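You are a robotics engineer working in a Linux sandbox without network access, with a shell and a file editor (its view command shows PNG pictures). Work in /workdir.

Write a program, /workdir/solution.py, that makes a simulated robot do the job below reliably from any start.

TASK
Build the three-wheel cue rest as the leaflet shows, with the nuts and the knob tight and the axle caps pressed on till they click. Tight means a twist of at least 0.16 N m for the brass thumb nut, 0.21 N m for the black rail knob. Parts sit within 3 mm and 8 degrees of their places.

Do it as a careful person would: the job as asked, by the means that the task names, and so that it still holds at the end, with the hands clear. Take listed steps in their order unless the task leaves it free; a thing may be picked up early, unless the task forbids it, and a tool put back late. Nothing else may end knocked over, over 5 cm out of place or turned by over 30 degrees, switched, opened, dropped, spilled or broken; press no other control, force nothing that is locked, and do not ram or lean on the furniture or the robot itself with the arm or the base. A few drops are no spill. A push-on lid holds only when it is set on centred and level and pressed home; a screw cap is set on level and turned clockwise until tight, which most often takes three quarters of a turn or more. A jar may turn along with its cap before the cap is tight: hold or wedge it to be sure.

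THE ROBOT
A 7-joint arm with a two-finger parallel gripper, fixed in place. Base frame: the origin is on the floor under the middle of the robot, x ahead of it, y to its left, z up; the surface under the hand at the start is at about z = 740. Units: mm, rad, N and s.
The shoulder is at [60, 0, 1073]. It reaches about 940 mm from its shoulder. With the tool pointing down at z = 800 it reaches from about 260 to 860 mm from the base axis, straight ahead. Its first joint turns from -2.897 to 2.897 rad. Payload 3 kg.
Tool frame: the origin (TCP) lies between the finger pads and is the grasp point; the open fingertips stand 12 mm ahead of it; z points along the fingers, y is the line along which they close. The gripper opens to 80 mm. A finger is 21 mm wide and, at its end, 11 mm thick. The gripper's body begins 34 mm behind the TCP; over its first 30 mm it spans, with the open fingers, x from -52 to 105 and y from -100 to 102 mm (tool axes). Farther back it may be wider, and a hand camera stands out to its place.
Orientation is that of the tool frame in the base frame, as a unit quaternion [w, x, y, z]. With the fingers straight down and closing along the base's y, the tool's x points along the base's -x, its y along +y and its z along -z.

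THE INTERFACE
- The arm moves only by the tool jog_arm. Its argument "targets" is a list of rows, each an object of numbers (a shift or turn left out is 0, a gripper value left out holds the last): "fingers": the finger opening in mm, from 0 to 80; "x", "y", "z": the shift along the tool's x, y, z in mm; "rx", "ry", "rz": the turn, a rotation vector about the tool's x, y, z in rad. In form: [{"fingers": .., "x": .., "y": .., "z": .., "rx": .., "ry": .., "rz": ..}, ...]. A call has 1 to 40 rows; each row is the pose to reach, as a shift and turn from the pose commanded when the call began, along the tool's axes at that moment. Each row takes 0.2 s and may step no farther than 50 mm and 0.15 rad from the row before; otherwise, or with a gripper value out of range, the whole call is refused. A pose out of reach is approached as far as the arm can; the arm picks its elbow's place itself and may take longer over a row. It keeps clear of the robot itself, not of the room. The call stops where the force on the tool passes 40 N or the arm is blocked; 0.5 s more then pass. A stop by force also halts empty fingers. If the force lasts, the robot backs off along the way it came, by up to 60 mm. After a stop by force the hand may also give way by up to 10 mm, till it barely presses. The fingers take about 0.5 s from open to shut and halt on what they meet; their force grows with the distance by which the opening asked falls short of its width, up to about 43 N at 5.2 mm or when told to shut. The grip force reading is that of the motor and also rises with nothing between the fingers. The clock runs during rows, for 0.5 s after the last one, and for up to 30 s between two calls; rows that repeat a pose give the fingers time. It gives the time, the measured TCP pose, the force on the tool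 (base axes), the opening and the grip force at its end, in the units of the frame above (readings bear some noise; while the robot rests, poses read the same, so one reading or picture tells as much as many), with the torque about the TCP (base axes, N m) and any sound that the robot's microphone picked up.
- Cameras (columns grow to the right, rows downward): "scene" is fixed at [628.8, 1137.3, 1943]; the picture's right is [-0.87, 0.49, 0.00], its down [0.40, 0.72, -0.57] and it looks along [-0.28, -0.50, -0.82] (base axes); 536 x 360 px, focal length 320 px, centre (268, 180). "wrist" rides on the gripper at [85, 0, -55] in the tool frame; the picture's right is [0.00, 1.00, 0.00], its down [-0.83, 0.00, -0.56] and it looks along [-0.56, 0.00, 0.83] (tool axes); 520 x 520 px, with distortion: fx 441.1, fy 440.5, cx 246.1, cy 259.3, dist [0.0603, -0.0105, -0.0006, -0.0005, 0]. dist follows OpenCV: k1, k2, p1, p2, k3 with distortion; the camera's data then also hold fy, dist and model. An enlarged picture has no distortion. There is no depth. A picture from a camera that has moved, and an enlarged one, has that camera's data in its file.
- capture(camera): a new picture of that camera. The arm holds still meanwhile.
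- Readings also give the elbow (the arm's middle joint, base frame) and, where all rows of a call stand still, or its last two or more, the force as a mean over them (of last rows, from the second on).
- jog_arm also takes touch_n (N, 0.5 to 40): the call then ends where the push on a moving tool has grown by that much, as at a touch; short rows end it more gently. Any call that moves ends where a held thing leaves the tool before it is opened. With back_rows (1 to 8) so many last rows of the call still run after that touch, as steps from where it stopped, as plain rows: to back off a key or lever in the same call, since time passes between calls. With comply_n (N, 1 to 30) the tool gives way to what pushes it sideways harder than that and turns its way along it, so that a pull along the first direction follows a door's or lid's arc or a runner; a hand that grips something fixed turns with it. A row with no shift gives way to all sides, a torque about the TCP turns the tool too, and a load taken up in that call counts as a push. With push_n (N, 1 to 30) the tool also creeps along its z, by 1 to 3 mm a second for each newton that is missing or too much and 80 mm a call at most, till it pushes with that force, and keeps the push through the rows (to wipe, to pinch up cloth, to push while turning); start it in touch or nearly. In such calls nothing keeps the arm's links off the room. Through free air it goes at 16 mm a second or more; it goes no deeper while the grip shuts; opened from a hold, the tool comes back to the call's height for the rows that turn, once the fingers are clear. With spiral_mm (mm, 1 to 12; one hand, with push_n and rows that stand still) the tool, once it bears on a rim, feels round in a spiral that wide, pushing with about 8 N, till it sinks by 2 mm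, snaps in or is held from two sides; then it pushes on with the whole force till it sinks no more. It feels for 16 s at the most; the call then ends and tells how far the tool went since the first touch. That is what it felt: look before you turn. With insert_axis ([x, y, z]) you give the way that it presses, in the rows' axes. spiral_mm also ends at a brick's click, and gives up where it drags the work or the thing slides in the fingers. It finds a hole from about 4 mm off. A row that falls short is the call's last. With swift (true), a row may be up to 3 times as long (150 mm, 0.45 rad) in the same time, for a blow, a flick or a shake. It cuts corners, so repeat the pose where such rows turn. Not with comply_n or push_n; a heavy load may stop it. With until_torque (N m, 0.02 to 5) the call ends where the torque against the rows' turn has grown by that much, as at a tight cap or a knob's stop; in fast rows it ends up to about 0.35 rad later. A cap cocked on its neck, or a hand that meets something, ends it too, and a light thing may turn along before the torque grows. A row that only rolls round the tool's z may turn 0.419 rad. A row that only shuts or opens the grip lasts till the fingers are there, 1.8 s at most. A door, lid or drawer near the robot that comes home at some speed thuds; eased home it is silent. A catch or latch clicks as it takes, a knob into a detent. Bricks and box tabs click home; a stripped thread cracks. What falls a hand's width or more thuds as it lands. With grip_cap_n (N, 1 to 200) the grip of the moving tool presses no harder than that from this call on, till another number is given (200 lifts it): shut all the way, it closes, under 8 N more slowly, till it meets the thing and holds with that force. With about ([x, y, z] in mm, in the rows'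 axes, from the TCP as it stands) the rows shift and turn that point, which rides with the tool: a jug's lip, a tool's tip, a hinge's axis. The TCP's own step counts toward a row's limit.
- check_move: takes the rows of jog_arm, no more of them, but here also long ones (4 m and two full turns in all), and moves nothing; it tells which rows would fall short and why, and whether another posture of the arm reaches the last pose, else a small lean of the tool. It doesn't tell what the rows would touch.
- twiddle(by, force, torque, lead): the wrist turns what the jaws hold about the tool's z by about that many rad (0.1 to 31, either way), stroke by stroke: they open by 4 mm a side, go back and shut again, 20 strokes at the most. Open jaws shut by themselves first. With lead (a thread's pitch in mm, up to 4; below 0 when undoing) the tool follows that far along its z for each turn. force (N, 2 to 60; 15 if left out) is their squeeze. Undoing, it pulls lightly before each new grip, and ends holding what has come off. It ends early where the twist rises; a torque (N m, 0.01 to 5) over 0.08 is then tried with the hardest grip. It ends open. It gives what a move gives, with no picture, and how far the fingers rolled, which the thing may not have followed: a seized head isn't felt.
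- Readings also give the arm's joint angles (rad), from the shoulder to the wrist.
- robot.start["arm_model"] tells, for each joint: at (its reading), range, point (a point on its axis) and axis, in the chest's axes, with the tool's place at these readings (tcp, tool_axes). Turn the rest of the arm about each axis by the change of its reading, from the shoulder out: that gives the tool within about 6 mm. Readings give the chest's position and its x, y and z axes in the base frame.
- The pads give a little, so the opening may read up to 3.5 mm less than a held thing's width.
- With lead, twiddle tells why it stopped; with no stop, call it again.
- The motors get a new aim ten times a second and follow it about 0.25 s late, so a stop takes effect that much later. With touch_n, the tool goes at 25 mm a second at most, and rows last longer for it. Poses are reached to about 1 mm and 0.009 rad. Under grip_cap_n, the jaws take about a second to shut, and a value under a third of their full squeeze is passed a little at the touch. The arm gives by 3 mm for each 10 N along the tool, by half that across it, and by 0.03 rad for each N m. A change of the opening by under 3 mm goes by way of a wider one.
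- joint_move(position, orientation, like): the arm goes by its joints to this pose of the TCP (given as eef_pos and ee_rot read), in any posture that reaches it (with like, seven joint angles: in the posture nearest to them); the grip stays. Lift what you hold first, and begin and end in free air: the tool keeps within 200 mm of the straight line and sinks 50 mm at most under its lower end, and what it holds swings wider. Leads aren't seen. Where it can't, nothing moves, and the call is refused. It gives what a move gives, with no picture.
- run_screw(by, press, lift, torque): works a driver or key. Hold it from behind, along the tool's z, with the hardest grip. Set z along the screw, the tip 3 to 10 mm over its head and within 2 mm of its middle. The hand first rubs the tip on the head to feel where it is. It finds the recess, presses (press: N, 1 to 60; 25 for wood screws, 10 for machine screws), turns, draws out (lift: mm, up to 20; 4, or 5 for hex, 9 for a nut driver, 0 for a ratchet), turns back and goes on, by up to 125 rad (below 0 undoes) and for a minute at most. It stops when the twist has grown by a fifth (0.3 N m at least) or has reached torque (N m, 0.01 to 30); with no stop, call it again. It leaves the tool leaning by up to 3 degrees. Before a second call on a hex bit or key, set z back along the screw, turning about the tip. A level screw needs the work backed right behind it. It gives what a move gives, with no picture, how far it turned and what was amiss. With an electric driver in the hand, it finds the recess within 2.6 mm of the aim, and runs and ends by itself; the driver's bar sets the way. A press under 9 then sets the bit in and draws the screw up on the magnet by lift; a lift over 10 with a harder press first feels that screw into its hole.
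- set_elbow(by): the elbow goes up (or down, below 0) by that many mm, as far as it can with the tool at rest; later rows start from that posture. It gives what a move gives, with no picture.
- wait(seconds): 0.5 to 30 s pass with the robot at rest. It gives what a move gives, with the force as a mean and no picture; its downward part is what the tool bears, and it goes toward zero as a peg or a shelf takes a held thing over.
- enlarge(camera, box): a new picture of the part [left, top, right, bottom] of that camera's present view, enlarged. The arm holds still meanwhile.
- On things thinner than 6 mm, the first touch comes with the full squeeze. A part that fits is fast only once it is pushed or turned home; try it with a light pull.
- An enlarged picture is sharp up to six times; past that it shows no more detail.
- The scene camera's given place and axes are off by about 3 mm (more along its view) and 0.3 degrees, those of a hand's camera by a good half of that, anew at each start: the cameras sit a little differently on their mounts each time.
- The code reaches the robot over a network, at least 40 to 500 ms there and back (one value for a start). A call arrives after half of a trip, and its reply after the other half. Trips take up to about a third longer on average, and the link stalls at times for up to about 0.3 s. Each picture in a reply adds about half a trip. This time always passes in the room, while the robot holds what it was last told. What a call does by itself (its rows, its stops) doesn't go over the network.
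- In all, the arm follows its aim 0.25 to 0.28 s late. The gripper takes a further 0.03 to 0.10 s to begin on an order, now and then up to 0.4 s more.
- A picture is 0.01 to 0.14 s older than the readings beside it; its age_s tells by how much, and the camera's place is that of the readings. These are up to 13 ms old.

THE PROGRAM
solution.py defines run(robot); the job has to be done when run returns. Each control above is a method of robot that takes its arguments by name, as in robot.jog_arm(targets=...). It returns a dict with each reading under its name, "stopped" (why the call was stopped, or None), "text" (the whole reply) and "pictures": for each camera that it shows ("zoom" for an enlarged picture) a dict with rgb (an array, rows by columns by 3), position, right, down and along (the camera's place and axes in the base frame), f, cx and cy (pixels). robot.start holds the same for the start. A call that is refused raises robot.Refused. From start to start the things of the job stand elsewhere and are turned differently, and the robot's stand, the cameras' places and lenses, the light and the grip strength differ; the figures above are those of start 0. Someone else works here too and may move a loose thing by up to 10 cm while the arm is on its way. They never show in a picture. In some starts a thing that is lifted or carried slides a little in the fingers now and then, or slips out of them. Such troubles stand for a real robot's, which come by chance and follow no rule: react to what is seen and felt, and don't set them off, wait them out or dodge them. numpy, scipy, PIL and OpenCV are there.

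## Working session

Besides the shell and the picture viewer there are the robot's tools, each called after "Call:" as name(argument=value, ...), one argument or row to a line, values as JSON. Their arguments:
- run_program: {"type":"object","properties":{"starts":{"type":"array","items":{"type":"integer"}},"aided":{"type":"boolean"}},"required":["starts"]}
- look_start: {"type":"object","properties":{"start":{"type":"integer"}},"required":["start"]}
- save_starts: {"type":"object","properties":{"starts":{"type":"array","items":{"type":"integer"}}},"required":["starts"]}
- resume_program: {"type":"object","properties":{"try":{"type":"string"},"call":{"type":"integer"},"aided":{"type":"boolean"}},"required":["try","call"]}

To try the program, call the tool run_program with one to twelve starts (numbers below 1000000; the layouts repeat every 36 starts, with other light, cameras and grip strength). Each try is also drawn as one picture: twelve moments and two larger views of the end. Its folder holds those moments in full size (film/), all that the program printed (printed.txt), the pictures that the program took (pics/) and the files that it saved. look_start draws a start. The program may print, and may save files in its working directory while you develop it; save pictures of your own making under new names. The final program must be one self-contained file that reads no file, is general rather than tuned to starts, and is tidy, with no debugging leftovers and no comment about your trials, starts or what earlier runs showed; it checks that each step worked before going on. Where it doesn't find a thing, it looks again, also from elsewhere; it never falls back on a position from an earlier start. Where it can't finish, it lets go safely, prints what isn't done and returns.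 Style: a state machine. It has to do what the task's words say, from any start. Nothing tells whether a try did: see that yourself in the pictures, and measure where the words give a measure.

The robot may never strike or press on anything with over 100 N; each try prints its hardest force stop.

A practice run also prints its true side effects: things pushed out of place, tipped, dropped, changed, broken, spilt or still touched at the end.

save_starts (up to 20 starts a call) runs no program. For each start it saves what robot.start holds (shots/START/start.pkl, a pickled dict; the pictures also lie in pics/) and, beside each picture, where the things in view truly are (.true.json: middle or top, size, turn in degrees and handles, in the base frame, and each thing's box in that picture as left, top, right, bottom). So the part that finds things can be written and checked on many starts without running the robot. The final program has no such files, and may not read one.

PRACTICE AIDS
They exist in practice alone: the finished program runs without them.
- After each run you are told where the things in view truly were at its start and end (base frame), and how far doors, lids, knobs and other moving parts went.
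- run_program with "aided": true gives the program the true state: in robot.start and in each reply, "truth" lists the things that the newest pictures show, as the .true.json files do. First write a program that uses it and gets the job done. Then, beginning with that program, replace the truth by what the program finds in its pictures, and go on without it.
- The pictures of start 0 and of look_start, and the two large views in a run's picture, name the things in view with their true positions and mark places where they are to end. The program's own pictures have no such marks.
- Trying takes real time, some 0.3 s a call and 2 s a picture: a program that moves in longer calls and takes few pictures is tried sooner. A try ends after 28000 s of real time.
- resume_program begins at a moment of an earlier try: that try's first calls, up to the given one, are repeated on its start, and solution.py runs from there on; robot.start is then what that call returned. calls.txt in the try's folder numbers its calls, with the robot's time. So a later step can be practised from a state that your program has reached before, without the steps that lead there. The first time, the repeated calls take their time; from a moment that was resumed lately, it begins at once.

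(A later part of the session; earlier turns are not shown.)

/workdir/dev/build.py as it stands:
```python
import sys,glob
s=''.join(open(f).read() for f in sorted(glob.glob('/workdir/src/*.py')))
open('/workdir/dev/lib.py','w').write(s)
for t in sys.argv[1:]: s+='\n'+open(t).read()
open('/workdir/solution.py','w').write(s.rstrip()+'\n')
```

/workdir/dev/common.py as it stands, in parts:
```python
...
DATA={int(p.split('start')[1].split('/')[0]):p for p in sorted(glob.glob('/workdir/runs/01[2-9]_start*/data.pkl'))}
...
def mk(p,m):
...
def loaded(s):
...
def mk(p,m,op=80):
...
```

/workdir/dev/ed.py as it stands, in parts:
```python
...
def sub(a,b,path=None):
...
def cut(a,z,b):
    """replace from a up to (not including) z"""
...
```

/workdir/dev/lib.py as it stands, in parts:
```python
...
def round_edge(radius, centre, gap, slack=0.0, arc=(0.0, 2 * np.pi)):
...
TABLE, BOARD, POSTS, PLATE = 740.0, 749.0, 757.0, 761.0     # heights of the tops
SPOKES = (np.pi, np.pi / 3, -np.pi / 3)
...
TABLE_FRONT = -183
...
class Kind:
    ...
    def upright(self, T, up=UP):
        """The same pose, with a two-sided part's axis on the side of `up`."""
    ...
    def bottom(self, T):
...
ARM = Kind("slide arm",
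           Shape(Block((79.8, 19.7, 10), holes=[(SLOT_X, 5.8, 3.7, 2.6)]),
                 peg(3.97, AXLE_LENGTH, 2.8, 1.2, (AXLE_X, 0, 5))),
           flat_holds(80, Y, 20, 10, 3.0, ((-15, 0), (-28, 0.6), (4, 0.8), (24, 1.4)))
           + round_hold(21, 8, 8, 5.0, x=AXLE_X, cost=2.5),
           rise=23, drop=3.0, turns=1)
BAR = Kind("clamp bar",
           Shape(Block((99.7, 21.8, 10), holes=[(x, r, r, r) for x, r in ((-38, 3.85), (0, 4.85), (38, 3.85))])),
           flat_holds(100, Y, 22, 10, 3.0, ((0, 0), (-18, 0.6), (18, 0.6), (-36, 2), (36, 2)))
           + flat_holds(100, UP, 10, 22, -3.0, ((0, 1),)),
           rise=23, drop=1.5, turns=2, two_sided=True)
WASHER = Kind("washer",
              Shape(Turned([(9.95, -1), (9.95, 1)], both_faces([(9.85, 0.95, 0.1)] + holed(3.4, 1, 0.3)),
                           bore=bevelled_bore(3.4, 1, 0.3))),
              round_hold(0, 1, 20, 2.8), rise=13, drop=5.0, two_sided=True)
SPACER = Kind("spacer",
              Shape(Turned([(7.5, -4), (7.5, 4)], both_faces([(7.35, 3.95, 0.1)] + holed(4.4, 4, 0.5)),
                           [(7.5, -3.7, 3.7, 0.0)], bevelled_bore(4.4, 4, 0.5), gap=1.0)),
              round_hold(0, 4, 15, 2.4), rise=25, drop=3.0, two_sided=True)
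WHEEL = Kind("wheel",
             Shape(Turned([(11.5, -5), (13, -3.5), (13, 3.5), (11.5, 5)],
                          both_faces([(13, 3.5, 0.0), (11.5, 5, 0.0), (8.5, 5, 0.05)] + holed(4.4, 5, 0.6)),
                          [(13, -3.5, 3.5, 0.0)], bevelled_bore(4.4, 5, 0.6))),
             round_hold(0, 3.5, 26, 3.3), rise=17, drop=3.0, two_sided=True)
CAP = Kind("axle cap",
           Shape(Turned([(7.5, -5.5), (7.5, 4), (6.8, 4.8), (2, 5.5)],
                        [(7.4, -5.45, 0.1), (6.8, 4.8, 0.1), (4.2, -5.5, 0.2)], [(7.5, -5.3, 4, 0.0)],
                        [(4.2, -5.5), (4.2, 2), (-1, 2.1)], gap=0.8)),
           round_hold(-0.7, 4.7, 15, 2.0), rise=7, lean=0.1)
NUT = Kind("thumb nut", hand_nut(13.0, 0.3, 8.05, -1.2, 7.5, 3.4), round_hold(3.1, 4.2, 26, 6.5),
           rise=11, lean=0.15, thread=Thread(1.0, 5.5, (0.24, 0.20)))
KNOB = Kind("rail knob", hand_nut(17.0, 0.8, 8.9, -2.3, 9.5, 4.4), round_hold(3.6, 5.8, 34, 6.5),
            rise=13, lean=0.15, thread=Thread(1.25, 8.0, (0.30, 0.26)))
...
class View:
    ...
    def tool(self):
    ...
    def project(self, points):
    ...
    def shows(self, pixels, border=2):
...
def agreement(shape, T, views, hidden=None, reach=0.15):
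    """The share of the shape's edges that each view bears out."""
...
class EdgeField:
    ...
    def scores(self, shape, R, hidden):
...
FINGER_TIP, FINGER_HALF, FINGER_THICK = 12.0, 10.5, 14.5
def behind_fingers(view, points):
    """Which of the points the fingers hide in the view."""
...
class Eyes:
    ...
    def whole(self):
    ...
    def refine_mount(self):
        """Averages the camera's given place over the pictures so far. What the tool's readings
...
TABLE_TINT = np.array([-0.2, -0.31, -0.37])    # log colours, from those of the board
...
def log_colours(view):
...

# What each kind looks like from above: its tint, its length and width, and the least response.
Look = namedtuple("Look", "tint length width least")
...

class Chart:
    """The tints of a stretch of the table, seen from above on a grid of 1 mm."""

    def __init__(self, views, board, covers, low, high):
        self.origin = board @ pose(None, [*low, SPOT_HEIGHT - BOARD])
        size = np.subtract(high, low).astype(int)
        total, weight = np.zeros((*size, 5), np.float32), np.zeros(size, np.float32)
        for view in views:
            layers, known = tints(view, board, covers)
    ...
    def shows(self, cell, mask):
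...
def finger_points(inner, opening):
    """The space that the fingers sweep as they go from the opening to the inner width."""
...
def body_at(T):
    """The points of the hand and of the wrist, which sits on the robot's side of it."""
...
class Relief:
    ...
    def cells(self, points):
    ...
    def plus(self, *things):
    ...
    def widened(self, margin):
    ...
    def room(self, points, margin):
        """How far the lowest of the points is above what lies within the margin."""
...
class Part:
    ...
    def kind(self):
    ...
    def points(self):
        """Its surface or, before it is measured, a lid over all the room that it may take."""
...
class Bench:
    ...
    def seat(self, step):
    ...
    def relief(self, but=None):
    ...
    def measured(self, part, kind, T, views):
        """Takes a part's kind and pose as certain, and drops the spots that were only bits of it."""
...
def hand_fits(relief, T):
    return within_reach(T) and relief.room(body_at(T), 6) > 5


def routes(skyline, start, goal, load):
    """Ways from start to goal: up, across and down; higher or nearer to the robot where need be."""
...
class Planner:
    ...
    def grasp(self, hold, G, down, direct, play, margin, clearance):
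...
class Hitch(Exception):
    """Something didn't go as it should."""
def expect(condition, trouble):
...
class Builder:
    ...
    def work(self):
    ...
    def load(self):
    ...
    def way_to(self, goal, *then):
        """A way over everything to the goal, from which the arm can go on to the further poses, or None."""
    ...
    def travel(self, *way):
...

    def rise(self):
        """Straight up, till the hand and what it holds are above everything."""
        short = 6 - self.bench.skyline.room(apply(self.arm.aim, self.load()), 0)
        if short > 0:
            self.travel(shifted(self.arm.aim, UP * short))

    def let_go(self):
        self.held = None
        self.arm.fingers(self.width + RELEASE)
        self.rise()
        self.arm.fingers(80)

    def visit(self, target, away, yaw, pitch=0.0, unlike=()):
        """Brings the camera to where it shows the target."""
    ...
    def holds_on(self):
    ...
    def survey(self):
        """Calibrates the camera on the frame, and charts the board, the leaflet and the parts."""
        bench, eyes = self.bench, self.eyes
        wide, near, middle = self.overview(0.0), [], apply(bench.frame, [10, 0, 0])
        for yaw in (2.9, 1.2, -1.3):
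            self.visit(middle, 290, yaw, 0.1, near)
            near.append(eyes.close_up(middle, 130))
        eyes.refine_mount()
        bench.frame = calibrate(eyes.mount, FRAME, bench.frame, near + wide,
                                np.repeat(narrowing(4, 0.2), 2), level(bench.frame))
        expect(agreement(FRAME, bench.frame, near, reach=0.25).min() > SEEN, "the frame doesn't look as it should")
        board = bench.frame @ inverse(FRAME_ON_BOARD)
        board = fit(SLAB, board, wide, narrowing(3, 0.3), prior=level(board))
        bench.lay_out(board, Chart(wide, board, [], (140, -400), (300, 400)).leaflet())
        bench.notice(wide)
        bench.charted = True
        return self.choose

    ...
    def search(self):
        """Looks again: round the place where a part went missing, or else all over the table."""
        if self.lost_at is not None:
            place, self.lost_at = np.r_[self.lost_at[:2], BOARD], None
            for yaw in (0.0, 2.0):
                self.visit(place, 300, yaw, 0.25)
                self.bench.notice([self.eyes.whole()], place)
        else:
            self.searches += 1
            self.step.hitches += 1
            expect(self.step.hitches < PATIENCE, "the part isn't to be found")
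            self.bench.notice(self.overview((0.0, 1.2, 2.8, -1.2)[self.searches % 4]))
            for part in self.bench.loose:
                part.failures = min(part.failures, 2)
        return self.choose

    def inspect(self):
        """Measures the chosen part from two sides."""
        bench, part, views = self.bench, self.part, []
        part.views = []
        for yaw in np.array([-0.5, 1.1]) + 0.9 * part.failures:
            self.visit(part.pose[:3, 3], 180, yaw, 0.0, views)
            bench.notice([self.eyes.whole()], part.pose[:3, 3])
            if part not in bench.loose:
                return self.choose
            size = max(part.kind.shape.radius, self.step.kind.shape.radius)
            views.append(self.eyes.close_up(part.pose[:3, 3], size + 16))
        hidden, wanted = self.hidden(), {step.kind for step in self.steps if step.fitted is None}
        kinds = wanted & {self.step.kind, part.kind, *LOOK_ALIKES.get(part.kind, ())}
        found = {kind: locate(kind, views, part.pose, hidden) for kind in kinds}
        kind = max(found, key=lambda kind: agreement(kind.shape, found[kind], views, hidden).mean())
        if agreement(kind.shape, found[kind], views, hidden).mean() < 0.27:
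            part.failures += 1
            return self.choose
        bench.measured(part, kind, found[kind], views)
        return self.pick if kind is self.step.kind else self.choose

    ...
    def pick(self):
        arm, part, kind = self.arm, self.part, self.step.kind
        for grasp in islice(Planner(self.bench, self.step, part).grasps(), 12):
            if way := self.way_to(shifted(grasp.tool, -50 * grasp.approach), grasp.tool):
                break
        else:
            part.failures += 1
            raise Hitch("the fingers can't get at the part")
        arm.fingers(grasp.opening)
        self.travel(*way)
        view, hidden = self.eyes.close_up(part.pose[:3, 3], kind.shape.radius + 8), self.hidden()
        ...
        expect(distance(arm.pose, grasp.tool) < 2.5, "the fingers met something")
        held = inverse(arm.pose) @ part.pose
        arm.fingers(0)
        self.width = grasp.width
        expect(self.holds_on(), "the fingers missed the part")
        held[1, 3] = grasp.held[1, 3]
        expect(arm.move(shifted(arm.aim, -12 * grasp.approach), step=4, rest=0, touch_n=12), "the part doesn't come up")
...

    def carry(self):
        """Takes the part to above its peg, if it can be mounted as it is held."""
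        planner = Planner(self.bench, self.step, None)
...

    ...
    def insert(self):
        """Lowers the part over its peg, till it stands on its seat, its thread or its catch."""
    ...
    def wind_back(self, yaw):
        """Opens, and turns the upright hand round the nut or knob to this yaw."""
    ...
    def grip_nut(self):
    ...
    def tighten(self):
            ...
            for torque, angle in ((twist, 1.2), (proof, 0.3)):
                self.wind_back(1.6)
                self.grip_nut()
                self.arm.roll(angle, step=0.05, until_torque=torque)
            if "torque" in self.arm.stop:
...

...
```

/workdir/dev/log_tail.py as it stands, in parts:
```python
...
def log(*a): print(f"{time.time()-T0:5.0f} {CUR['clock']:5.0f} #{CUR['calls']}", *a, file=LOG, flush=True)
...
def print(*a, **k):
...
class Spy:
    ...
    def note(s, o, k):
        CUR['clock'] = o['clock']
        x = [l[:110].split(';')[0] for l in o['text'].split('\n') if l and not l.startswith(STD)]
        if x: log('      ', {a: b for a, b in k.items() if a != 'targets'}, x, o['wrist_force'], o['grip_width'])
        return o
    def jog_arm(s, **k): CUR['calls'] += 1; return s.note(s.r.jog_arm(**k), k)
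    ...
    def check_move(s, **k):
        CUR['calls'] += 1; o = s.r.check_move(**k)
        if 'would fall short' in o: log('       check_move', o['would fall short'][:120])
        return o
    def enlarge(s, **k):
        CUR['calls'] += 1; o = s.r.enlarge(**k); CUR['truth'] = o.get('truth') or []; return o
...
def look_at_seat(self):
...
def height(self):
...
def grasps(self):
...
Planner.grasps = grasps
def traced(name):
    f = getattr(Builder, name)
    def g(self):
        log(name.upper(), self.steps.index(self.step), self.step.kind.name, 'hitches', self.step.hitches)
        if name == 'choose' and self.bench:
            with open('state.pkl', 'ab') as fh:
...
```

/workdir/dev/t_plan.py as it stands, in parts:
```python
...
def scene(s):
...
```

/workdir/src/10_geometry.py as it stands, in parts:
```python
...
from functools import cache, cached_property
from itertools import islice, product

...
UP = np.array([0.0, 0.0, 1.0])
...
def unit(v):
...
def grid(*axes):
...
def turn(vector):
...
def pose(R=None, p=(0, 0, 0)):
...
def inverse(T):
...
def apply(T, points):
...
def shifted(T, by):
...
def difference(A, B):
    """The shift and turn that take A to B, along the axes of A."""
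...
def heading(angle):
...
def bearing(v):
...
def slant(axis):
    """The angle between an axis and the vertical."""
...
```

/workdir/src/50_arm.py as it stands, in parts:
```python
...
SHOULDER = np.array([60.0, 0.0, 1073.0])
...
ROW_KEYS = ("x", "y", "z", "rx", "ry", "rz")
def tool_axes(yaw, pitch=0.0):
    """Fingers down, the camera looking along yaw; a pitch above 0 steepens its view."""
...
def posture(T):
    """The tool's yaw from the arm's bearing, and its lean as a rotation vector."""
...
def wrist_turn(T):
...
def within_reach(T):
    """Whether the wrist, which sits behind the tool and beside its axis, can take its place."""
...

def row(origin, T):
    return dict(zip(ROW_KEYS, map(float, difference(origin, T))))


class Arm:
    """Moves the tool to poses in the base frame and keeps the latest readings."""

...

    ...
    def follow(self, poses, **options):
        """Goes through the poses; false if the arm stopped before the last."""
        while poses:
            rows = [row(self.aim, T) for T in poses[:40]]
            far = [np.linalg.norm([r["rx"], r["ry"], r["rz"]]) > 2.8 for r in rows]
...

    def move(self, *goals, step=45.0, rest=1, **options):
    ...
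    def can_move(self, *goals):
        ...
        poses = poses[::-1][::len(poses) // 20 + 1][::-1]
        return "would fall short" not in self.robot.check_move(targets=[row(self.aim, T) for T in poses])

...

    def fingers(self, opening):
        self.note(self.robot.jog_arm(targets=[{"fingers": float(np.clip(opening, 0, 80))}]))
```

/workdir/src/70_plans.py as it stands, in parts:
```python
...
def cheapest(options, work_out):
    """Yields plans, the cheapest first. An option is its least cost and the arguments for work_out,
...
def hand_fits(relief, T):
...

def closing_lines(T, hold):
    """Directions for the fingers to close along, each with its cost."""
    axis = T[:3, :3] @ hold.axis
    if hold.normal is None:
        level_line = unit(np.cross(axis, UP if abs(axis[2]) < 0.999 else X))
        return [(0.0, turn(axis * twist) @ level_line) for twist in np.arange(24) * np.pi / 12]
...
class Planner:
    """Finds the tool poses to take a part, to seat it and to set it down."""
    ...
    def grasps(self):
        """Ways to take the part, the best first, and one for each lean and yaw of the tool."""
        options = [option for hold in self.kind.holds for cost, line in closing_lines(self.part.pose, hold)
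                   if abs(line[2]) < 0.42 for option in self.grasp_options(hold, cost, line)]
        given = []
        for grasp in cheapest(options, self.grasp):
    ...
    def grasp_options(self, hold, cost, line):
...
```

```bash
cd /workdir && cat dev/t_plan2.py; python3 - <<'E'
import sys; sys.path.insert(0,'dev')
from ed import *
cut('def row(origin, T):','class Arm:','''def rows_from(origin, poses):
    """The poses as rows, whose turns grow on past half a turn."""
    rows, last = [], np.zeros(3)
    for T in poses:
        shift, near = np.split(difference(origin, T), 2)
        last = min(near, near - 2 * np.pi * unit(near), key=lambda vector: np.linalg.norm(vector - last))
        rows.append(dict(zip(ROW_KEYS, map(float, [*shift, *last]))))
    return rows


''')
sub("rows = [row(self.aim, T) for T in poses[:40]]","rows = rows_from(self.aim, poses[:40])")
sub("targets=[row(self.aim, T) for T in poses])","targets=rows_from(self.aim, poses))")
E
python3 dev/build.py dev/log_tail.py; ls tmp | head -50; ls runs/013_start6 | head
```

```text
import sys
sys.path.insert(0,'/workdir/dev')
from t_plan import *
def show(b,pl,T,G=None,op=0):
    h=pl.relief.plus(apply(T,pl.kind.shape.surface)).height; c=np.array(pl.relief.cells(T[:3,3]))
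    im=cv2.applyColorMap(np.clip((h-738)*5,0,255).astype(np.uint8),cv2.COLORMAP_JET)
    i,j=pl.relief.cells(apply(T,pl.kind.shape.surface)); im[i,j]=255
    if G is not None: i,j=pl.relief.cells(apply(G,finger_points(op,op))); im[i,j]=0
    im=np.pad(im,((100,100),(100,100),(0,0)))[c[0]:c[0]+200,c[1]:c[1]+200]
    return cv2.resize(im,(300,300),interpolation=cv2.INTER_NEAREST)
ims=[]
for a in sys.argv[1:]:
    s,n=map(int,a.split(':')); b,ms=scene(s)
    for idx,step in enumerate(b.steps):
        k=step.kind; p=[p for p in b.loose if p.kind is k][0]; mm=[m for m in ms if m[0] is k and np.linalg.norm(m[1][:2,3]-p.pose[:2,3])<15]
        if mm: T=mm[0][1]
        else: T=p.pose.copy(); T[2,3]=0; T[2,3]=b.ground.widened(3)[b.ground.cells(T[:3,3])]-k.bottom(T)
        b.measured(p,k,k.upright(T),[1])
        if idx==n:
            pl=Planner(b,step,p); im=show(b,pl,p.pose); cv2.putText(im,f'{a} r{np.hypot(*(T[:2,3]-SHOULDER[:2])):.0f} z{k.bottom(p.pose):.1f}',(2,14),0,.5,(255,255,255)); ims.append(im); break
        b.loose.remove(p); step.fitted=inverse(b.frame)@b.seat(step)
sheet(ims,5,'/workdir/tmp/a.jpg')
a.jpg
a.png
b.jpg
b.png
base0.py
c.png
cal.pkl
g1.py
g2.py
g3.py
g4.py
ims.pkl
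lay0.pkl
lay1.pkl
lay10.pkl
lay11.pkl
lay12.pkl
lay2.pkl
lay3.pkl
lay4.pkl
lay5.pkl
lay6.pkl
lay7.pkl
lay8.pkl
lay9.pkl
leaf.png
log.txt
m1.png
m2.png
mont.py
mount18.pkl
mount18b.pkl
pts.pkl
scene0.pkl
scene1.pkl
scene10.pkl
scene11.pkl
scene12.pkl
scene2.pkl
scene3.pkl
scene4.pkl
scene5.pkl
scene6.pkl
scene7.pkl
scene8.pkl
scene9.pkl
scenes.jpg
src_v0
t1.py
tri.py
calls.txt
data.pkl
film
film.png
log.txt
pics
printed.txt
solution.py
```

```bash
cd /workdir && cat > dev/t_shade.py <<'E'
import sys
sys.path.insert(0,'/workdir/dev')
from t_plan import *
def shade(shape,T,views,ground):
    out=[]
    for view in views:
        light=log_colours(view).mean(2)
        def sample(points):
            px=view.project(points); ok=view.shows(px)&~behind_fingers(view,points); u,v=px[ok].round().astype(int).T
            return light[v,u],ok
        part,_=sample(apply(T,shape.surface*0.85))
        around=round_edge(shape.radius+8,T[:3,3],1.0)[:,:3]; around[:,2]=ground.height[ground.cells(around)]
        wood,ok=sample(around); wood=wood-TABLE_TINT.mean()*(around[ok,2]==TABLE)
        out.append(np.median(part)-np.percentile(wood,70))
    return np.array(out)
def one(s):
    b,ms=scene(s); P,m,tr,F,B=loaded(s); groups={}; L=[]
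    for i,(l,p,t) in enumerate(P):
        if l[0]=='part' and P[i-1][0]==l: groups.setdefault(l[1:3],[]).append(p)
    for ((name,c),ps),(k,T,ag,t) in zip(groups.items(),ms):
        if k in (CAP,SPACER,WASHER,KNOB):
            vs=[mk(p,m) for p in ps]; L.append((k.name,s,shade(k.shape,T,vs,b.ground).round(2).tolist(),round(k.bottom(T),1),t.get('tilt')))
    return L
if __name__=='__main__':
    R=sorted(sum(Pool(2).map(one,sorted(DATA)),[]))
    for k in ('axle cap','spacer','washer','rail knob'):
        print(k,' '.join(f"{r[1]}:{np.mean(r[2]):.2f}" for r in R if r[0]==k))
E
export OMP_NUM_THREADS=1 OPENBLAS_NUM_THREADS=1; python3 dev/t_shade.py; python3 dev/t_plan2.py 6:18 8:18 11:9 11:10 11:11 11:18 12:18
```

```text
axle cap 0:-1.15 0:-1.10 1:-1.12 2:-1.09 2:-1.10 3:-1.04 4:-1.08 4:-0.93 5:-1.25 5:-1.10 5:-1.04 6:-1.25 6:-1.10 6:-1.08 7:-1.08 8:-1.11 8:-1.13 9:-1.07 9:-1.13 9:-1.11 10:-1.14 10:-1.11 11:-1.14 12:-1.08
spacer 0:0.34 0:0.39 1:0.30 1:0.32 1:0.31 2:0.36 3:0.34 4:0.18 4:0.36 5:0.23 5:0.29 6:0.30 7:0.27 7:0.28 8:0.34 9:0.09 9:0.20 10:0.29 10:0.33 11:0.22 11:0.21 12:0.34
washer 0:0.14 1:0.15 2:0.15 3:0.19 4:-0.04 5:0.05 6:-0.08 7:-0.05 8:0.16 9:0.20 10:-0.02 11:0.02 12:0.10
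rail knob 0:-1.10 2:-1.01 3:-0.95 4:-0.99 5:-0.58 8:-1.30 11:-1.09 12:-1.02
```

View /workdir/tmp/a.jpg

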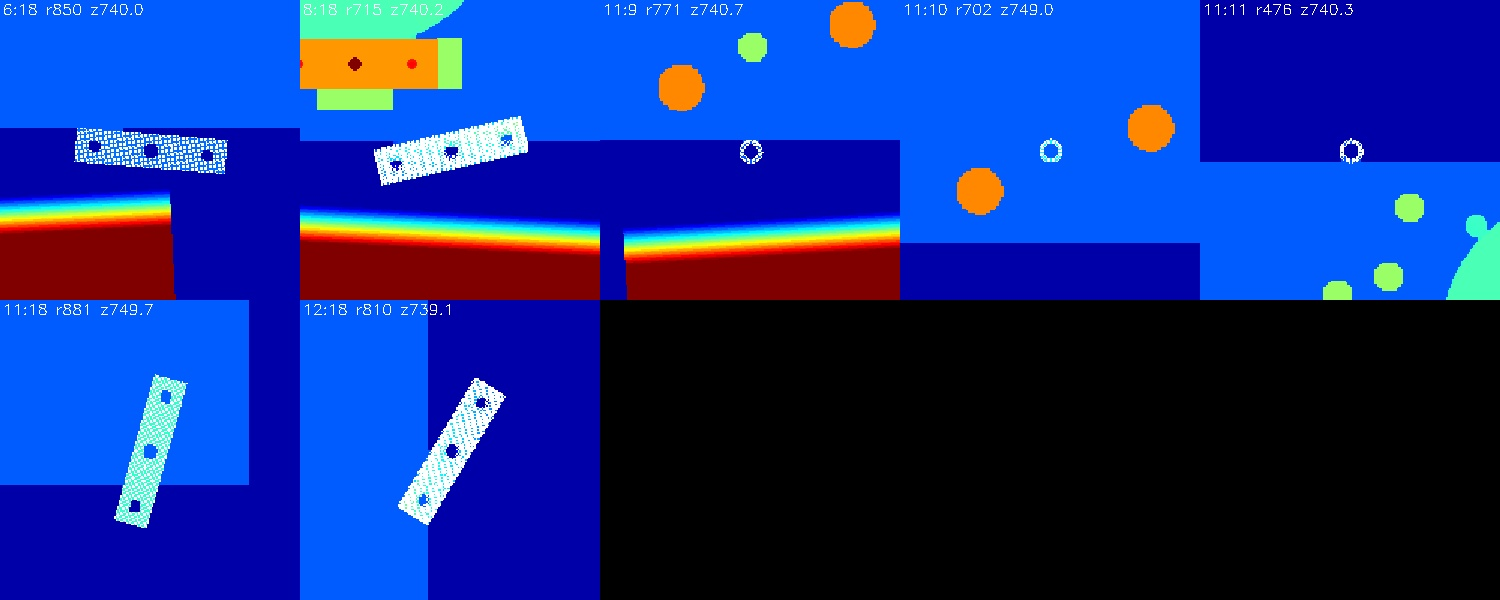

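```bash
cd /workdir && python3 - <<'E'
import sys; sys.path.insert(0,'dev')
from ed import *
# closing lines follow the board's edges
sub('''def closing_lines(T, hold):
    """Directions for the fingers to close along, each with its cost."""''','''def closing_lines(T, hold, edge):
    """Directions for the fingers to close along, each with its cost; one of them runs along the board's edge."""''')
sub("UP if abs(axis[2]) < 0.999 else X))","UP if abs(axis[2]) < 0.99 else edge))")
sub('''        options = [option for hold in self.kind.holds for cost, line in closing_lines(self.part.pose, hold)
                   if abs(line[2]) < 0.42 for option in self.grasp_options(hold, cost, line)]''',
'''        options = [option for hold in self.kind.holds
                   for cost, line in closing_lines(self.part.pose, hold, self.bench.board[:3, 0])
                   if abs(line[2]) < 0.42 for option in self.grasp_options(hold, cost, line)]''')
s=open('src/70_plans.py').read().rstrip('\n')+'''

    def is_handy(self, shift, foot):
        """Whether the part, so shifted, would lie on level ground with room for an upright hand."""
        ground, hold = self.relief.height[self.relief.cells(foot + shift)], self.kind.holds[0]
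        if np.ptp(ground) > 0:
            return False
        middle = np.r_[(self.part.pose[:3, 3] + shift)[:2], ground[0] + FINGER_TIP + 2]
        yaw, count = (bearing(self.part.pose[:3, 0]), 2) if self.kind.long else (bearing(self.bench.board[:3, 0]), 4)
        fingers = finger_points(0, hold.width + 12)
        return any(within_reach(shifted(G, unit(middle - SHOULDER) * 25)) and self.relief.room(apply(G, fingers), 6) > 0
                   and self.relief.room(body_at(G), 25) > 5
                   for G in (pose(tool_axes(yaw + k * 2 * np.pi / count), middle) for k in range(count)))

    def track(self):
        """Shifts that slide the part, round all that stands higher, to the nearest handy place."""
        surface, board = self.kind.shape.surface, self.bench.board
        foot = apply(self.part.pose, (surface * (1 - 1.5 / np.abs(surface).max(0)))[::len(surface) // 150 + 1])
        shifts = grid(np.arange(-160, 161, 4), np.arange(-600, 601, 4), [0]).reshape(81, -1, 3) @ board[:3, :3].T
        heights = self.relief.height[self.relief.cells(foot + shifts[..., None, :])].max(-1)
        start, x = (40, 150), apply(inverse(board), self.part.pose[:3, 3] + shifts)[..., 0]
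        free = (heights <= heights[start]) & (x >= min(x[start], TABLE_FRONT + 30))
        free = np.pad(free[1:-1, 1:-1], 1)
        toll = 1 + 3 / np.maximum(cv2.distanceTransform(free.astype(np.uint8), cv2.DIST_L2, 5), 1) ** 2
        heap, came_from = [(0.0, start, None)], {}
        while heap:
            cost, cell, last = heapq.heappop(heap)
            if cell in came_from:
                continue
            came_from[cell] = last
            if cost > 5 and self.is_handy(shifts[cell], foot):
                way = [cell]
                while came_from[way[-1]]:
                    way.append(came_from[way[-1]])
                return np.array([shifts[cell] for cell in way[::-1]])
            for i, j in product((-1, 0, 1), repeat=2):
                if free[near := (cell[0] + i, cell[1] + j)] and near not in came_from:
                    heapq.heappush(heap, (cost + np.hypot(i, j) * toll[near], near, cell))
        return np.zeros((1, 3))

    def drags(self):
        """Ways to draw the part along its track under the shut fingertips, each as the tool's poses."""
        track, T = self.track()[:60], self.part.pose
        fingers, with_part = finger_points(0, 0), self.bench.relief()
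        sideways = unit(np.cross(T[:3, 3] - SHOULDER, UP))

        def work_out(hold, lean, yaw):
            R = turn(sideways * lean) @ tool_axes(yaw + bearing(self.bench.board[:3, 0]))
            tips = grid((-FINGER_HALF, FINGER_HALF), (-11, 11), [FINGER_TIP]) @ R.T
            D = pose(R, apply(T, hold.middle) - tips[tips[:, 2] < tips[:, 2].min() + 3].mean(0))
            D = shifted(D, -UP * with_part.room(apply(D, fingers), 0))
            poses = list(takewhile(lambda P: hand_fits(self.relief, P) and self.relief.room(apply(P, fingers), 1) > 0,
                                   (shifted(D, shift) for shift in track[::2])))
            if len(poses) < 3:
                return None
            return 6 * (1 - 2 * len(poses) / (len(track) + 1)) + 0.3 * max(0.0, D[2, 3] - T[2, 3] - 22) \\
                + 0.1 * wrist_turn(D), poses

        return cheapest([(abs(hold.middle[0]) / 25 + 2 * lean + 2 * (yaw % 3 > 0) / 4, hold, lean, yaw * np.pi / 6)
                         for hold in self.kind.holds for lean in (0, 0.2, 0.35, 0.5, 0.65, 0.8) for yaw in range(12)],
                        work_out)


'''
open('src/70_plans.py','w').write(s)
sub("from itertools import islice, product","from itertools import islice, product, takewhile")
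E
python3 dev/build.py dev/log_tail.py
cat > dev/t_drag.py <<'E'
import sys
sys.path.insert(0,'/workdir/dev')
from t_plan import *
def setup(s,n):
    b,ms=scene(s)
    for idx,step in enumerate(b.steps):
        k=step.kind; p=[p for p in b.loose if p.kind is k][0]; mm=[m for m in ms if m[0] is k and np.linalg.norm(m[1][:2,3]-p.pose[:2,3])<15]
        if mm: T=mm[0][1]
        else: T=p.pose.copy(); T[2,3]=0; T[2,3]=b.ground.widened(3)[b.ground.cells(T[:3,3])]-k.bottom(T)
        b.measured(p,k,k.upright(T),[1])
        if idx==n: return b,step,p
        b.loose.remove(p); step.fitted=inverse(b.frame)@b.seat(step)
if __name__=='__main__':
  for a in sys.argv[1:]:
    s,n=map(int,a.split(':')); b,step,p=setup(s,n)
    for it in range(6):
        t0=time.time(); pl=Planner(b,step,p); g=next(pl.grasps(),None); t1=time.time()
        print(a,'at',apply(inverse(b.board),p.pose[:3,3]).round(),'r %.0f'%np.hypot(*(p.pose[:2,3]-SHOULDER[:2])),'grasp',g is not None,'%.1fs'%(t1-t0), *(('lean %.2f'%slant(-g.tool[:3,2]),g.held[:3,3].round(1)) if g else ()))
        if g: break
        tr=pl.track(); t2=time.time(); d=next(pl.drags(),None)
        print('   track',len(tr),(tr[-1]@b.board[:3,:3]).round(),'%.1fs'%(t2-t1),'drag',d and (len(d),'yaw %.2f lean %.2f'%(posture(d[0])[0],slant(-d[0][:3,2])),apply(inverse(p.pose),d[0][:3,3]).round()),'%.1fs'%(time.time()-t2))
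        if not d: break
        p.pose=shifted(p.pose,d[-1][:3,3]-d[0][:3,3])
E
export OMP_NUM_THREADS=1 OPENBLAS_NUM_THREADS=1; python3 dev/t_drag.py 6:18 8:18 11:9 11:18 12:18
```

```text
6:18 at [156. 215.  -4.] r 850 grasp False 0.1s
   track 1 [0. 0. 0.] 2.2s drag None 2.3s
8:18 at [147.  64.   3.] r 715 grasp False 0.3s
   track 23 [-60.  72.   0.] 0.9s drag (12, 'yaw -0.28 lean 0.00', array([ 2.,  7., 20.])) 0.4s
8:18 at [ 87. 136.   3.] r 682 grasp True 0.8s lean 0.20 [35.9  0.  16.2]
11:9 at [ 148. -214.   -4.] r 771 grasp False 0.3s
   track 55 [ -44. -188.   -0.] 1.0s drag (12, 'yaw 0.03 lean 0.20', array([ 8.,  0., 18.])) 0.8s
11:9 at [ 176. -302.   -4.] r 807 grasp False 0.1s
   track 33 [ -72. -100.    0.] 0.9s drag None 0.7s
11:18 at [118. 285.   6.] r 881 grasp False 0.1s
   track 25 [-96. -76.   0.] 0.6s drag (13, 'yaw 3.10 lean 0.80', array([ 1.,  1., 21.])) 0.6s
11:18 at [ 22. 209.   6.] r 759 grasp True 0.4s lean 0.00 [0. 0. 9.]
12:18 at [ -8. 366.   2.] r 810 grasp True 0.4s lean 0.15 [35.9  0.   7.6]
```

```bash
cd /workdir && cat > tmp/g5.py <<'E'
import sys
sys.path.insert(0,'/workdir/dev')
from t_drag import *
b,step,p=setup(11,9); pl=Planner(b,step,p); T=p.pose; print(apply(inverse(b.board),T[:3,3]),T[:3,2]@b.board[:3,:3])
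hold=SPACER.holds[0]; n=0
for cost,line in closing_lines(T,hold,b.board[:3,0]):
    if abs(line@b.board[:3,0])<.1:
        for o in pl.grasp_options(hold,cost,line):
            c,h,G,down,direct,play,margin,cl=o
            if play==6 and abs(slant(-G[:3,2]))<.1:
                print(line@b.board[:3,:3],apply(inverse(b.board),G[:3,3]),pl.relief.room(apply(G,finger_points(21,21)),1),pl.relief.room(apply(G,finger_points(14,21)),0),hand_fits(pl.relief,G),pl.grasp(*o[1:]) is not None)
b,step,p=setup(6,18); pl=Planner(b,step,p)
h=pl.relief.plus(p.points()).height; im=cv2.applyColorMap(np.clip((h-738)*5,0,255).astype(np.uint8),cv2.COLORMAP_JET); cv2.imwrite('tmp/a.jpg',im[100:620,150:1250])
print(apply(inverse(b.board),p.points()).min(0),apply(inverse(b.board),p.points()).max(0))
E
python3 tmp/g5.py
```

```text
[ 148.388 -213.996   -4.247] [0.001 0.002 1.   ]
[-0.     1.    -0.002] [ 148.387 -213.979    5.353] -6.741954772476106 -6.741954772476106 False False
[-0.     1.    -0.002] [ 151.887 -213.979    5.353] -6.741954772476106 2.258045227523894 False False
[-0.     1.    -0.002] [ 144.887 -213.979    5.352] -6.741954772476106 -6.741954772476106 False False
[-0.     1.    -0.002] [ 154.887 -213.979    5.354] 2.258045227523894 2.258045227523894 False False
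[-0.     1.    -0.002] [ 141.887 -213.979    5.352] -6.741954772476106 -6.741954772476106 False False
[-0.     1.    -0.002] [ 148.401 -213.979    5.353] -6.7303431750030995 -6.725699685988957 False False
[-0.     1.    -0.002] [ 151.901 -213.979    5.348] -6.73111708983879 2.2363784870620975 False False
[-0.     1.    -0.002] [ 144.901 -213.979    5.358] -6.729569260167523 -6.729569260167523 False False
[-0.     1.    -0.002] [ 154.901 -213.979    5.343] 2.231734998047955 2.231734998047955 False False
[-0.     1.    -0.002] [ 141.902 -213.979    5.362] -6.729569260167523 -6.729569260167523 False False
[-0.     1.    -0.002] [ 147.634 -213.979    5.323] -7.557474797204122 -7.557474797204122 False False
[-0.     1.    -0.002] [ 151.123 -213.978    5.598] -3.2954827042466377 1.7168258423286034 False False
[-0.     1.    -0.002] [ 144.145 -213.979    5.048] -7.831775436736848 -7.831775436736848 False False
[-0.     1.    -0.002] [ 154.114 -213.978    5.833] 1.9519406762137805 1.9519406762137805 False False
[-0.     1.    -0.002] [ 141.154 -213.98     4.813] -8.066890270622025 -8.066890270622025 False False
[141.099 164.418  -8.923] [170.865 265.551   1.086]
```

View /workdir/tmp/a.jpg

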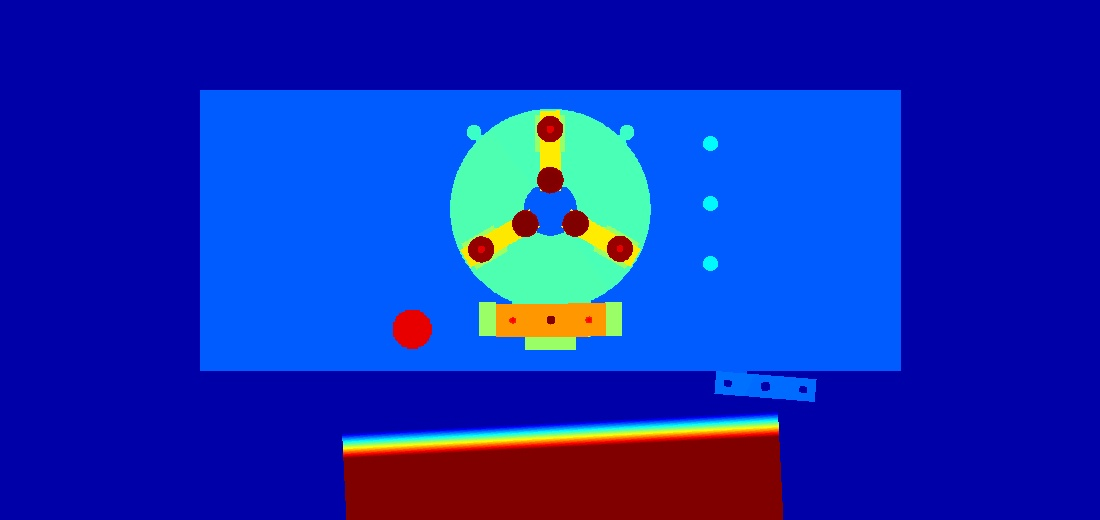

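```bash
cd /workdir && cat > tmp/g5.py <<'E'
import sys
sys.path.insert(0,'/workdir/dev')
from t_drag import *
b,step,p=setup(11,9); pl=Planner(b,step,p); T=p.pose
G=pose(tool_axes(bearing(b.board[:3,0])),apply(b.board,[154.9,-214,5.35])); pts=body_at(G); gap=pts[:,2]-pl.relief.widened(6)[pl.relief.cells(pts)]
print(within_reach(G),posture(G)[0]); i=np.argsort(gap)[:3]; print(gap[i],apply(inverse(G),pts[i]),apply(inverse(b.board),pts[i]))
for s in sorted(DATA):
    b,ms=scene(s); B,Lf,sv=pickle.load(open(f'/workdir/tmp/lay{s}.pkl','rb')); L=inverse(B)@Lf
    print(s,'shoulder on board',apply(inverse(B),SHOULDER)[:2].round(),'leaflet',L[:2,3].round(),'%.2f'%bearing(L[:3,0]))
E
python3 tmp/g5.py
```

```text
True 0.02965476987201221
[4.362 4.362 4.363] [[  20. -103.  -34.]
 [  12. -103.  -34.]
 [   4. -103.  -34.]] [[ 134.895 -316.995   39.362]
 [ 142.895 -316.995   39.363]
 [ 150.895 -316.995   39.364]]
0 shoulder on board [-541.  -96.] leaflet [193. -99.] 0.05
1 shoulder on board [-490. -182.] leaflet [179.  79.] -0.01
2 shoulder on board [-522. -139.] leaflet [193. -27.] 0.06
3 shoulder on board [-589. -133.] leaflet [196. -55.] 0.04
4 shoulder on board [-523.  -89.] leaflet [184.  74.] 0.01
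5 shoulder on board [-590. -182.] leaflet [179.  15.] 0.02
6 shoulder on board [-641.  -82.] leaflet [195.  10.] 0.05
7 shoulder on board [-591. -132.] leaflet [195.  -1.] -0.04
8 shoulder on board [-541. -133.] leaflet [192.  89.] -0.05
9 shoulder on board [-590. -183.] leaflet [188. -52.] 0.04
10 shoulder on board [-490.  -82.] leaflet [197.  10.] -0.01
11 shoulder on board [-623. -191.] leaflet [189. -81.] 0.06
12 shoulder on board [-591. -196.] leaflet [185. -86.] 0.01
```

```bash
cd /workdir && python3 - <<'E'
import sys; sys.path.insert(0,'dev')
from ed import *
sub("relief.room(body_at(T), 6) > 5\n\n\ndef routes","relief.room(body_at(T), 6) > 3\n\n\ndef routes")
# shade
cut("# What each kind looks like from above","class Chart:",'''# What each kind looks like from above: its tint, its length and width, the least response, and if it's black.
Look = namedtuple("Look", "tint length width least dark", defaults=[None])
BLUE, ORANGE, BRASS, GREY, BLACK = range(5)
LOOKS = {ARM: Look(BLUE, 80, 20, 0.35), WHEEL: Look(ORANGE, 26, 26, 0.18), BAR: Look(GREY, 100, 22, 0.52),
         KNOB: Look(GREY, 34, 34, 0.52, True), NUT: Look(BRASS, 26, 26, 0.22), SPACER: Look(GREY, 15, 15, 0.35, False),
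         WASHER: Look(GREY, 20, 20, 0.35, False), CAP: Look(BLACK, 15, 15, 0.35, True)}


def shade(view, shape, T):
    """How much lighter (in log units) a part is than what lies around it."""
    light = log_colours(view).mean(2)
    part, around = (light[tuple(np.clip(view.project(points), 0, view.size - 1).astype(int).T[::-1])]
                    for points in (apply(T, 0.85 * shape.surface), round_edge(shape.radius + 8, T[:3, 3], 1.0)[:, :3]))
    return np.median(part) - np.percentile(around, 70)


def likeness(kind, T, views, hidden):
    """How well the views bear out a part of this kind at T, by its edges and its shade."""
    shares = agreement(kind.shape, T, views, hidden)
    dark = np.mean([shade(view, kind.shape, T) for view in views]) < -0.35
    return (shares.mean() + shares.min()) / 2 - 0.3 * (LOOKS[kind].dark == (not dark))


''')
cut("        kind = max(found, key=lambda kind: agreement","        bench.measured(part, kind, found[kind], views)",'''        scores = {kind: likeness(kind, T, views, hidden) for kind, T in found.items()}
        kind = max(scores, key=scores.get)
        if scores[kind] < 0.26:
            part.failures += 1
            return self.choose
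''')
sub("part.failures = min(part.failures, 2)","part.failures, part.known = min(part.failures, 2), False")
# handy places
cut("    def is_handy(self, shift, foot):","    def track(self):",'''    def is_handy(self, shift, foot):
        """Whether the part, so shifted, would lie on level ground with room to spare for a plain grasp."""
        ground, board = self.relief.height[self.relief.cells(foot + shift)], self.bench.board
        T = pose(turn(UP * bearing((self.part.pose if self.kind.long else board)[:3, 0])), self.part.pose[:3, 3] + shift)
        fingers, outward = finger_points(0, self.kind.holds[0].width + 8), unit(T[:3, 3] - SHOULDER)
        yaws = np.arange(0, 4, 1 + self.kind.long) * np.pi / 2 + bearing(T[:3, 0])
        tools = (pose(tool_axes(yaw, pitch), [*apply(T, hold.middle)[:2], ground[0] + FINGER_TIP + 4])
                 for hold in self.kind.holds for yaw in yaws for pitch in (0, 0.15, -0.15))
        return np.ptp(ground) == 0 and any(
            within_reach(shifted(G, outward * 10)) and self.relief.room(apply(G, fingers), 5) > 0
            and self.relief.room(body_at(G), 15) > 3 for G in tools)

''')
sub("shifts = grid(np.arange(-160, 161, 4), np.arange(-600, 601, 4), [0]).reshape(81, -1, 3)","shifts = grid(np.arange(-200, 201, 4), np.arange(-720, 721, 4), [0]).reshape(101, -1, 3)")
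sub("start, x = (40, 150),","start, x = (50, 180),")
sub("if cost > 5 and self.is_handy(shifts[cell], foot):","if cost > 5 and (cell[0] + cell[1]) % 3 == 0 and self.is_handy(shifts[cell], foot):")
# builder
cut("    def rise(self):","    def let_go(self):",'''    def rise(self):
        """Straight up, till the hand and what it holds are above everything."""
        for _ in range(3):
            short = 6 - self.bench.skyline.room(apply(self.arm.aim, self.load()), 0)
            if short < 1 or self.arm.move(shifted(self.arm.aim, UP * short), rest=2):
                return
        raise Hitch("the hand doesn't come up")

''')
sub('''        else:
            part.failures += 1
            raise Hitch("the fingers can't get at the part")
        arm.fingers(grasp.opening)''','''        else:
            return self.drag
        arm.fingers(grasp.opening)''')
sub('''    def carry(self):
''','''    def drag(self):
        """Draws a part that the fingers can't get round to a handier place, under the shut fingertips."""
        arm, part = self.arm, self.part
        for poses in islice(Planner(self.bench, self.step, part).drags(), 10):
            if way := self.way_to(shifted(poses[0], UP * 20), poses[0], poses[-1]):
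                break
        else:
            part.failures += 1
            raise Hitch("the fingers can't get at the part")
        arm.fingers(0)
        self.travel(*way)
        arm.move(shifted(poses[0], UP * -4), step=2.5, touch_n=3)
        start = arm.pose
        arm.follow([shifted(start, (P - poses[0])[:3, 3]) for P in poses[:1] * 3 + poses + poses[-1:]], push_n=6)
        part.pose, part.views = shifted(part.pose, (arm.pose - start)[:3, 3] * [1, 1, 0]), []
        self.rise()
        arm.fingers(80)
        self.step.hitches += 1
        return self.inspect

    def carry(self):
''')
sub('''        held = inverse(arm.pose) @ part.pose
        arm.fingers(0)''','''        held = inverse(arm.pose) @ part.pose
        arm.grip(grasp.width)''')
sub('''        arm.fingers(0)
        expect(self.holds_on(), "the fingers missed the part")

    def screw''','''        arm.grip(self.width)
        expect(self.holds_on(), "the fingers missed the part")

    def screw''')
sub('''    def fingers(self, opening):
        self.note(self.robot.jog_arm(targets=[{"fingers": float(np.clip(opening, 0, 80))}]))
''','''    def fingers(self, *openings):
        self.note(self.robot.jog_arm(targets=[{"fingers": float(np.clip(mm, 0, 80))} for mm in openings]))

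    def grip(self, width):
        """Shuts on a thing of this width, meeting it gently."""
        self.fingers(width - 1, 0)
''')
sub('''                self.wind_back(1.6)
                self.grip_nut()''','''                self.wind_back(1.6)
                self.look_at_seat()
                self.grip_nut()''')
sub('''        eyes.refine_mount()
''','''        for spoke, yaw in zip(SPOKES, (-0.8, 0.8, 2.4)):
            self.visit(apply(bench.frame, 70 * heading(spoke)), 150, yaw)
            near.append(eyes.whole())
        eyes.refine_mount()
''')
E
python3 - <<'E'
import re
s=open('/workdir/dev/log_tail.py').read()
s=s.replace("CUR['clock'] = o['clock']\n","CUR['clock'] = o['clock']; CUR['q'] = np.array(o['joint angles']); CUR['elbow'] = np.array(o['elbow'])\n")
s=s.replace("'hitches', self.step.hitches)\n","'hitches', self.step.hitches, *(('q', CUR['q'], 'elbow z', CUR['elbow'][2]) if name in ('choose', 'recover') and 'q' in CUR else ()))\n")
s=s.replace("log('       check_move', o['would fall short'][:120])","CUR['cm'] = CUR.get('cm', 0) + 1; CUR['cm'] % 10 < 4 and log('       check_move', o['would fall short'][:120])")
s=s.replace("if 'would fall short' in o: CUR['cm'] = CUR.get('cm', 0) + 1; CUR['cm'] % 10 < 4 and log","if 'would fall short' in o:\n            CUR['cm'] = CUR.get('cm', 0) + 1\n            if CUR['cm'] < 30 or CUR['cm'] % 20 == 0: log")
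s=s.replace("def traced(name):","""_drags = Planner.drags
def drags(self):
    for d in _drags(self):
        log('    drag', len(d), 'yaw %.2f lean %.2f' % (posture(d[0])[0], slant(-d[0][:3, 2])), 'on part', apply(inverse(self.part.pose), d[0][:3, 3]), 'by', (d[-1] - d[0])[:2, 3])
        yield d
Planner.drags = drags
_likeness = likeness
def likeness(kind, T, views, hidden):
    x = _likeness(kind, T, views, hidden)
    if LOOKS[kind].dark is not None: log('    likeness', kind.name, '%.2f' % x, 'shade', np.array([shade(v, kind.shape, T) for v in views]))
    return x
def traced(name):""")
open('/workdir/dev/log_tail.py','w').write(s)
E
python3 dev/build.py dev/log_tail.py; export OMP_NUM_THREADS=1 OPENBLAS_NUM_THREADS=1; python3 dev/t_drag.py 6:18 8:18 11:9 11:18
cat > dev/e_bar.py <<'E'
def main(b):
    order = [18, 19, 9, 12, 15]
    for i, s in enumerate(b.steps):
        if i not in order[:2]: s.done = True
    b.work()
CUR['main'] = main
E
```

```text
6:18 at [156. 215.  -4.] r 850 grasp False 0.1s
   track 90 [-160.  212.    0.] 3.6s drag (4, 'yaw 2.78 lean 0.65', array([ 8., -0., 22.])) 3.9s
6:18 at [164. 239.  -4.] r 866 grasp False 0.1s
   track 82 [-160.  176.    0.] 4.2s drag (5, 'yaw 3.30 lean 0.65', array([-16.,  -0.,  22.])) 3.7s
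6:18 at [164. 271.  -4.] r 878 grasp False 0.0s
   track 74 [-160.  140.    0.] 3.8s drag None 3.3s
8:18 at [147.  64.   3.] r 715 grasp False 0.2s
   track 12 [-36.  40.   0.] 1.1s drag (6, 'yaw -0.28 lean 0.00', array([ 2.,  7., 20.])) 0.6s
8:18 at [115. 104.   3.] r 697 grasp True 0.4s lean 0.04 [18.  -0.  11.6]
11:9 at [ 148. -214.   -4.] r 771 grasp True 0.1s lean 0.00 [ 6.5 -0.   9.6]
11:18 at [118. 285.   6.] r 881 grasp False 0.1s
   track 14 [-52. -40.   0.] 0.8s drag (7, 'yaw 3.10 lean 0.80', array([ 1.,  1., 21.])) 0.6s
11:18 at [ 70. 249.   6.] r 821 grasp True 0.2s lean 0.15 [35.6  0.  14.5]
```

```bash
cd /workdir && python3 - <<'E'
import sys; sys.path.insert(0,'dev')
from ed import *
cut("        start, x = (50, 180),","        heap, came_from =",'''        start, places = (50, 180), self.part.pose[:3, 3] + shifts
        x, out = apply(inverse(board), places)[..., 0], np.linalg.norm((places - SHOULDER)[..., :2], axis=-1)
        free = (heights <= heights[start]) & (x >= min(x[start], TABLE_FRONT + 30)) & (out < max(out[start] + 6, 855))
        free = np.pad(free[1:-1, 1:-1], 1)
        toll = 1 + 3 / np.maximum(cv2.distanceTransform(free.astype(np.uint8), cv2.DIST_L2, 5), 1) ** 2
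''')
E
python3 dev/build.py dev/log_tail.py; export OMP_NUM_THREADS=1 OPENBLAS_NUM_THREADS=1; python3 dev/t_drag.py 6:18; echo "import os; log(os.getcwd(), sys.argv)" >> dev/e_bar.py; python3 dev/build.py dev/log_tail.py dev/e_bar.py
```

```text
6:18 at [156. 215.  -4.] r 850 grasp False 0.1s
   track 172 [ -76. -628.   -0.] 1.2s drag (30, 'yaw -0.31 lean 0.35', array([-37.,  -6.,  21.])) 1.1s
6:18 at [164. -17.  -4.] r 807 grasp False 0.2s
   track 114 [ -84. -392.   -0.] 1.0s drag (30, 'yaw -0.08 lean 0.35', array([ 0., -6., 20.])) 0.9s
6:18 at [ 172. -249.   -4.] r 829 grasp False 0.3s
   track 57 [ -96. -164.   -0.] 0.8s drag (29, 'yaw 0.20 lean 0.50', array([ 2., -4., 22.])) 0.8s
6:18 at [  76. -413.   -4.] r 789 grasp True 0.3s lean 0.15 [-0.1 -0.   9.7]
```

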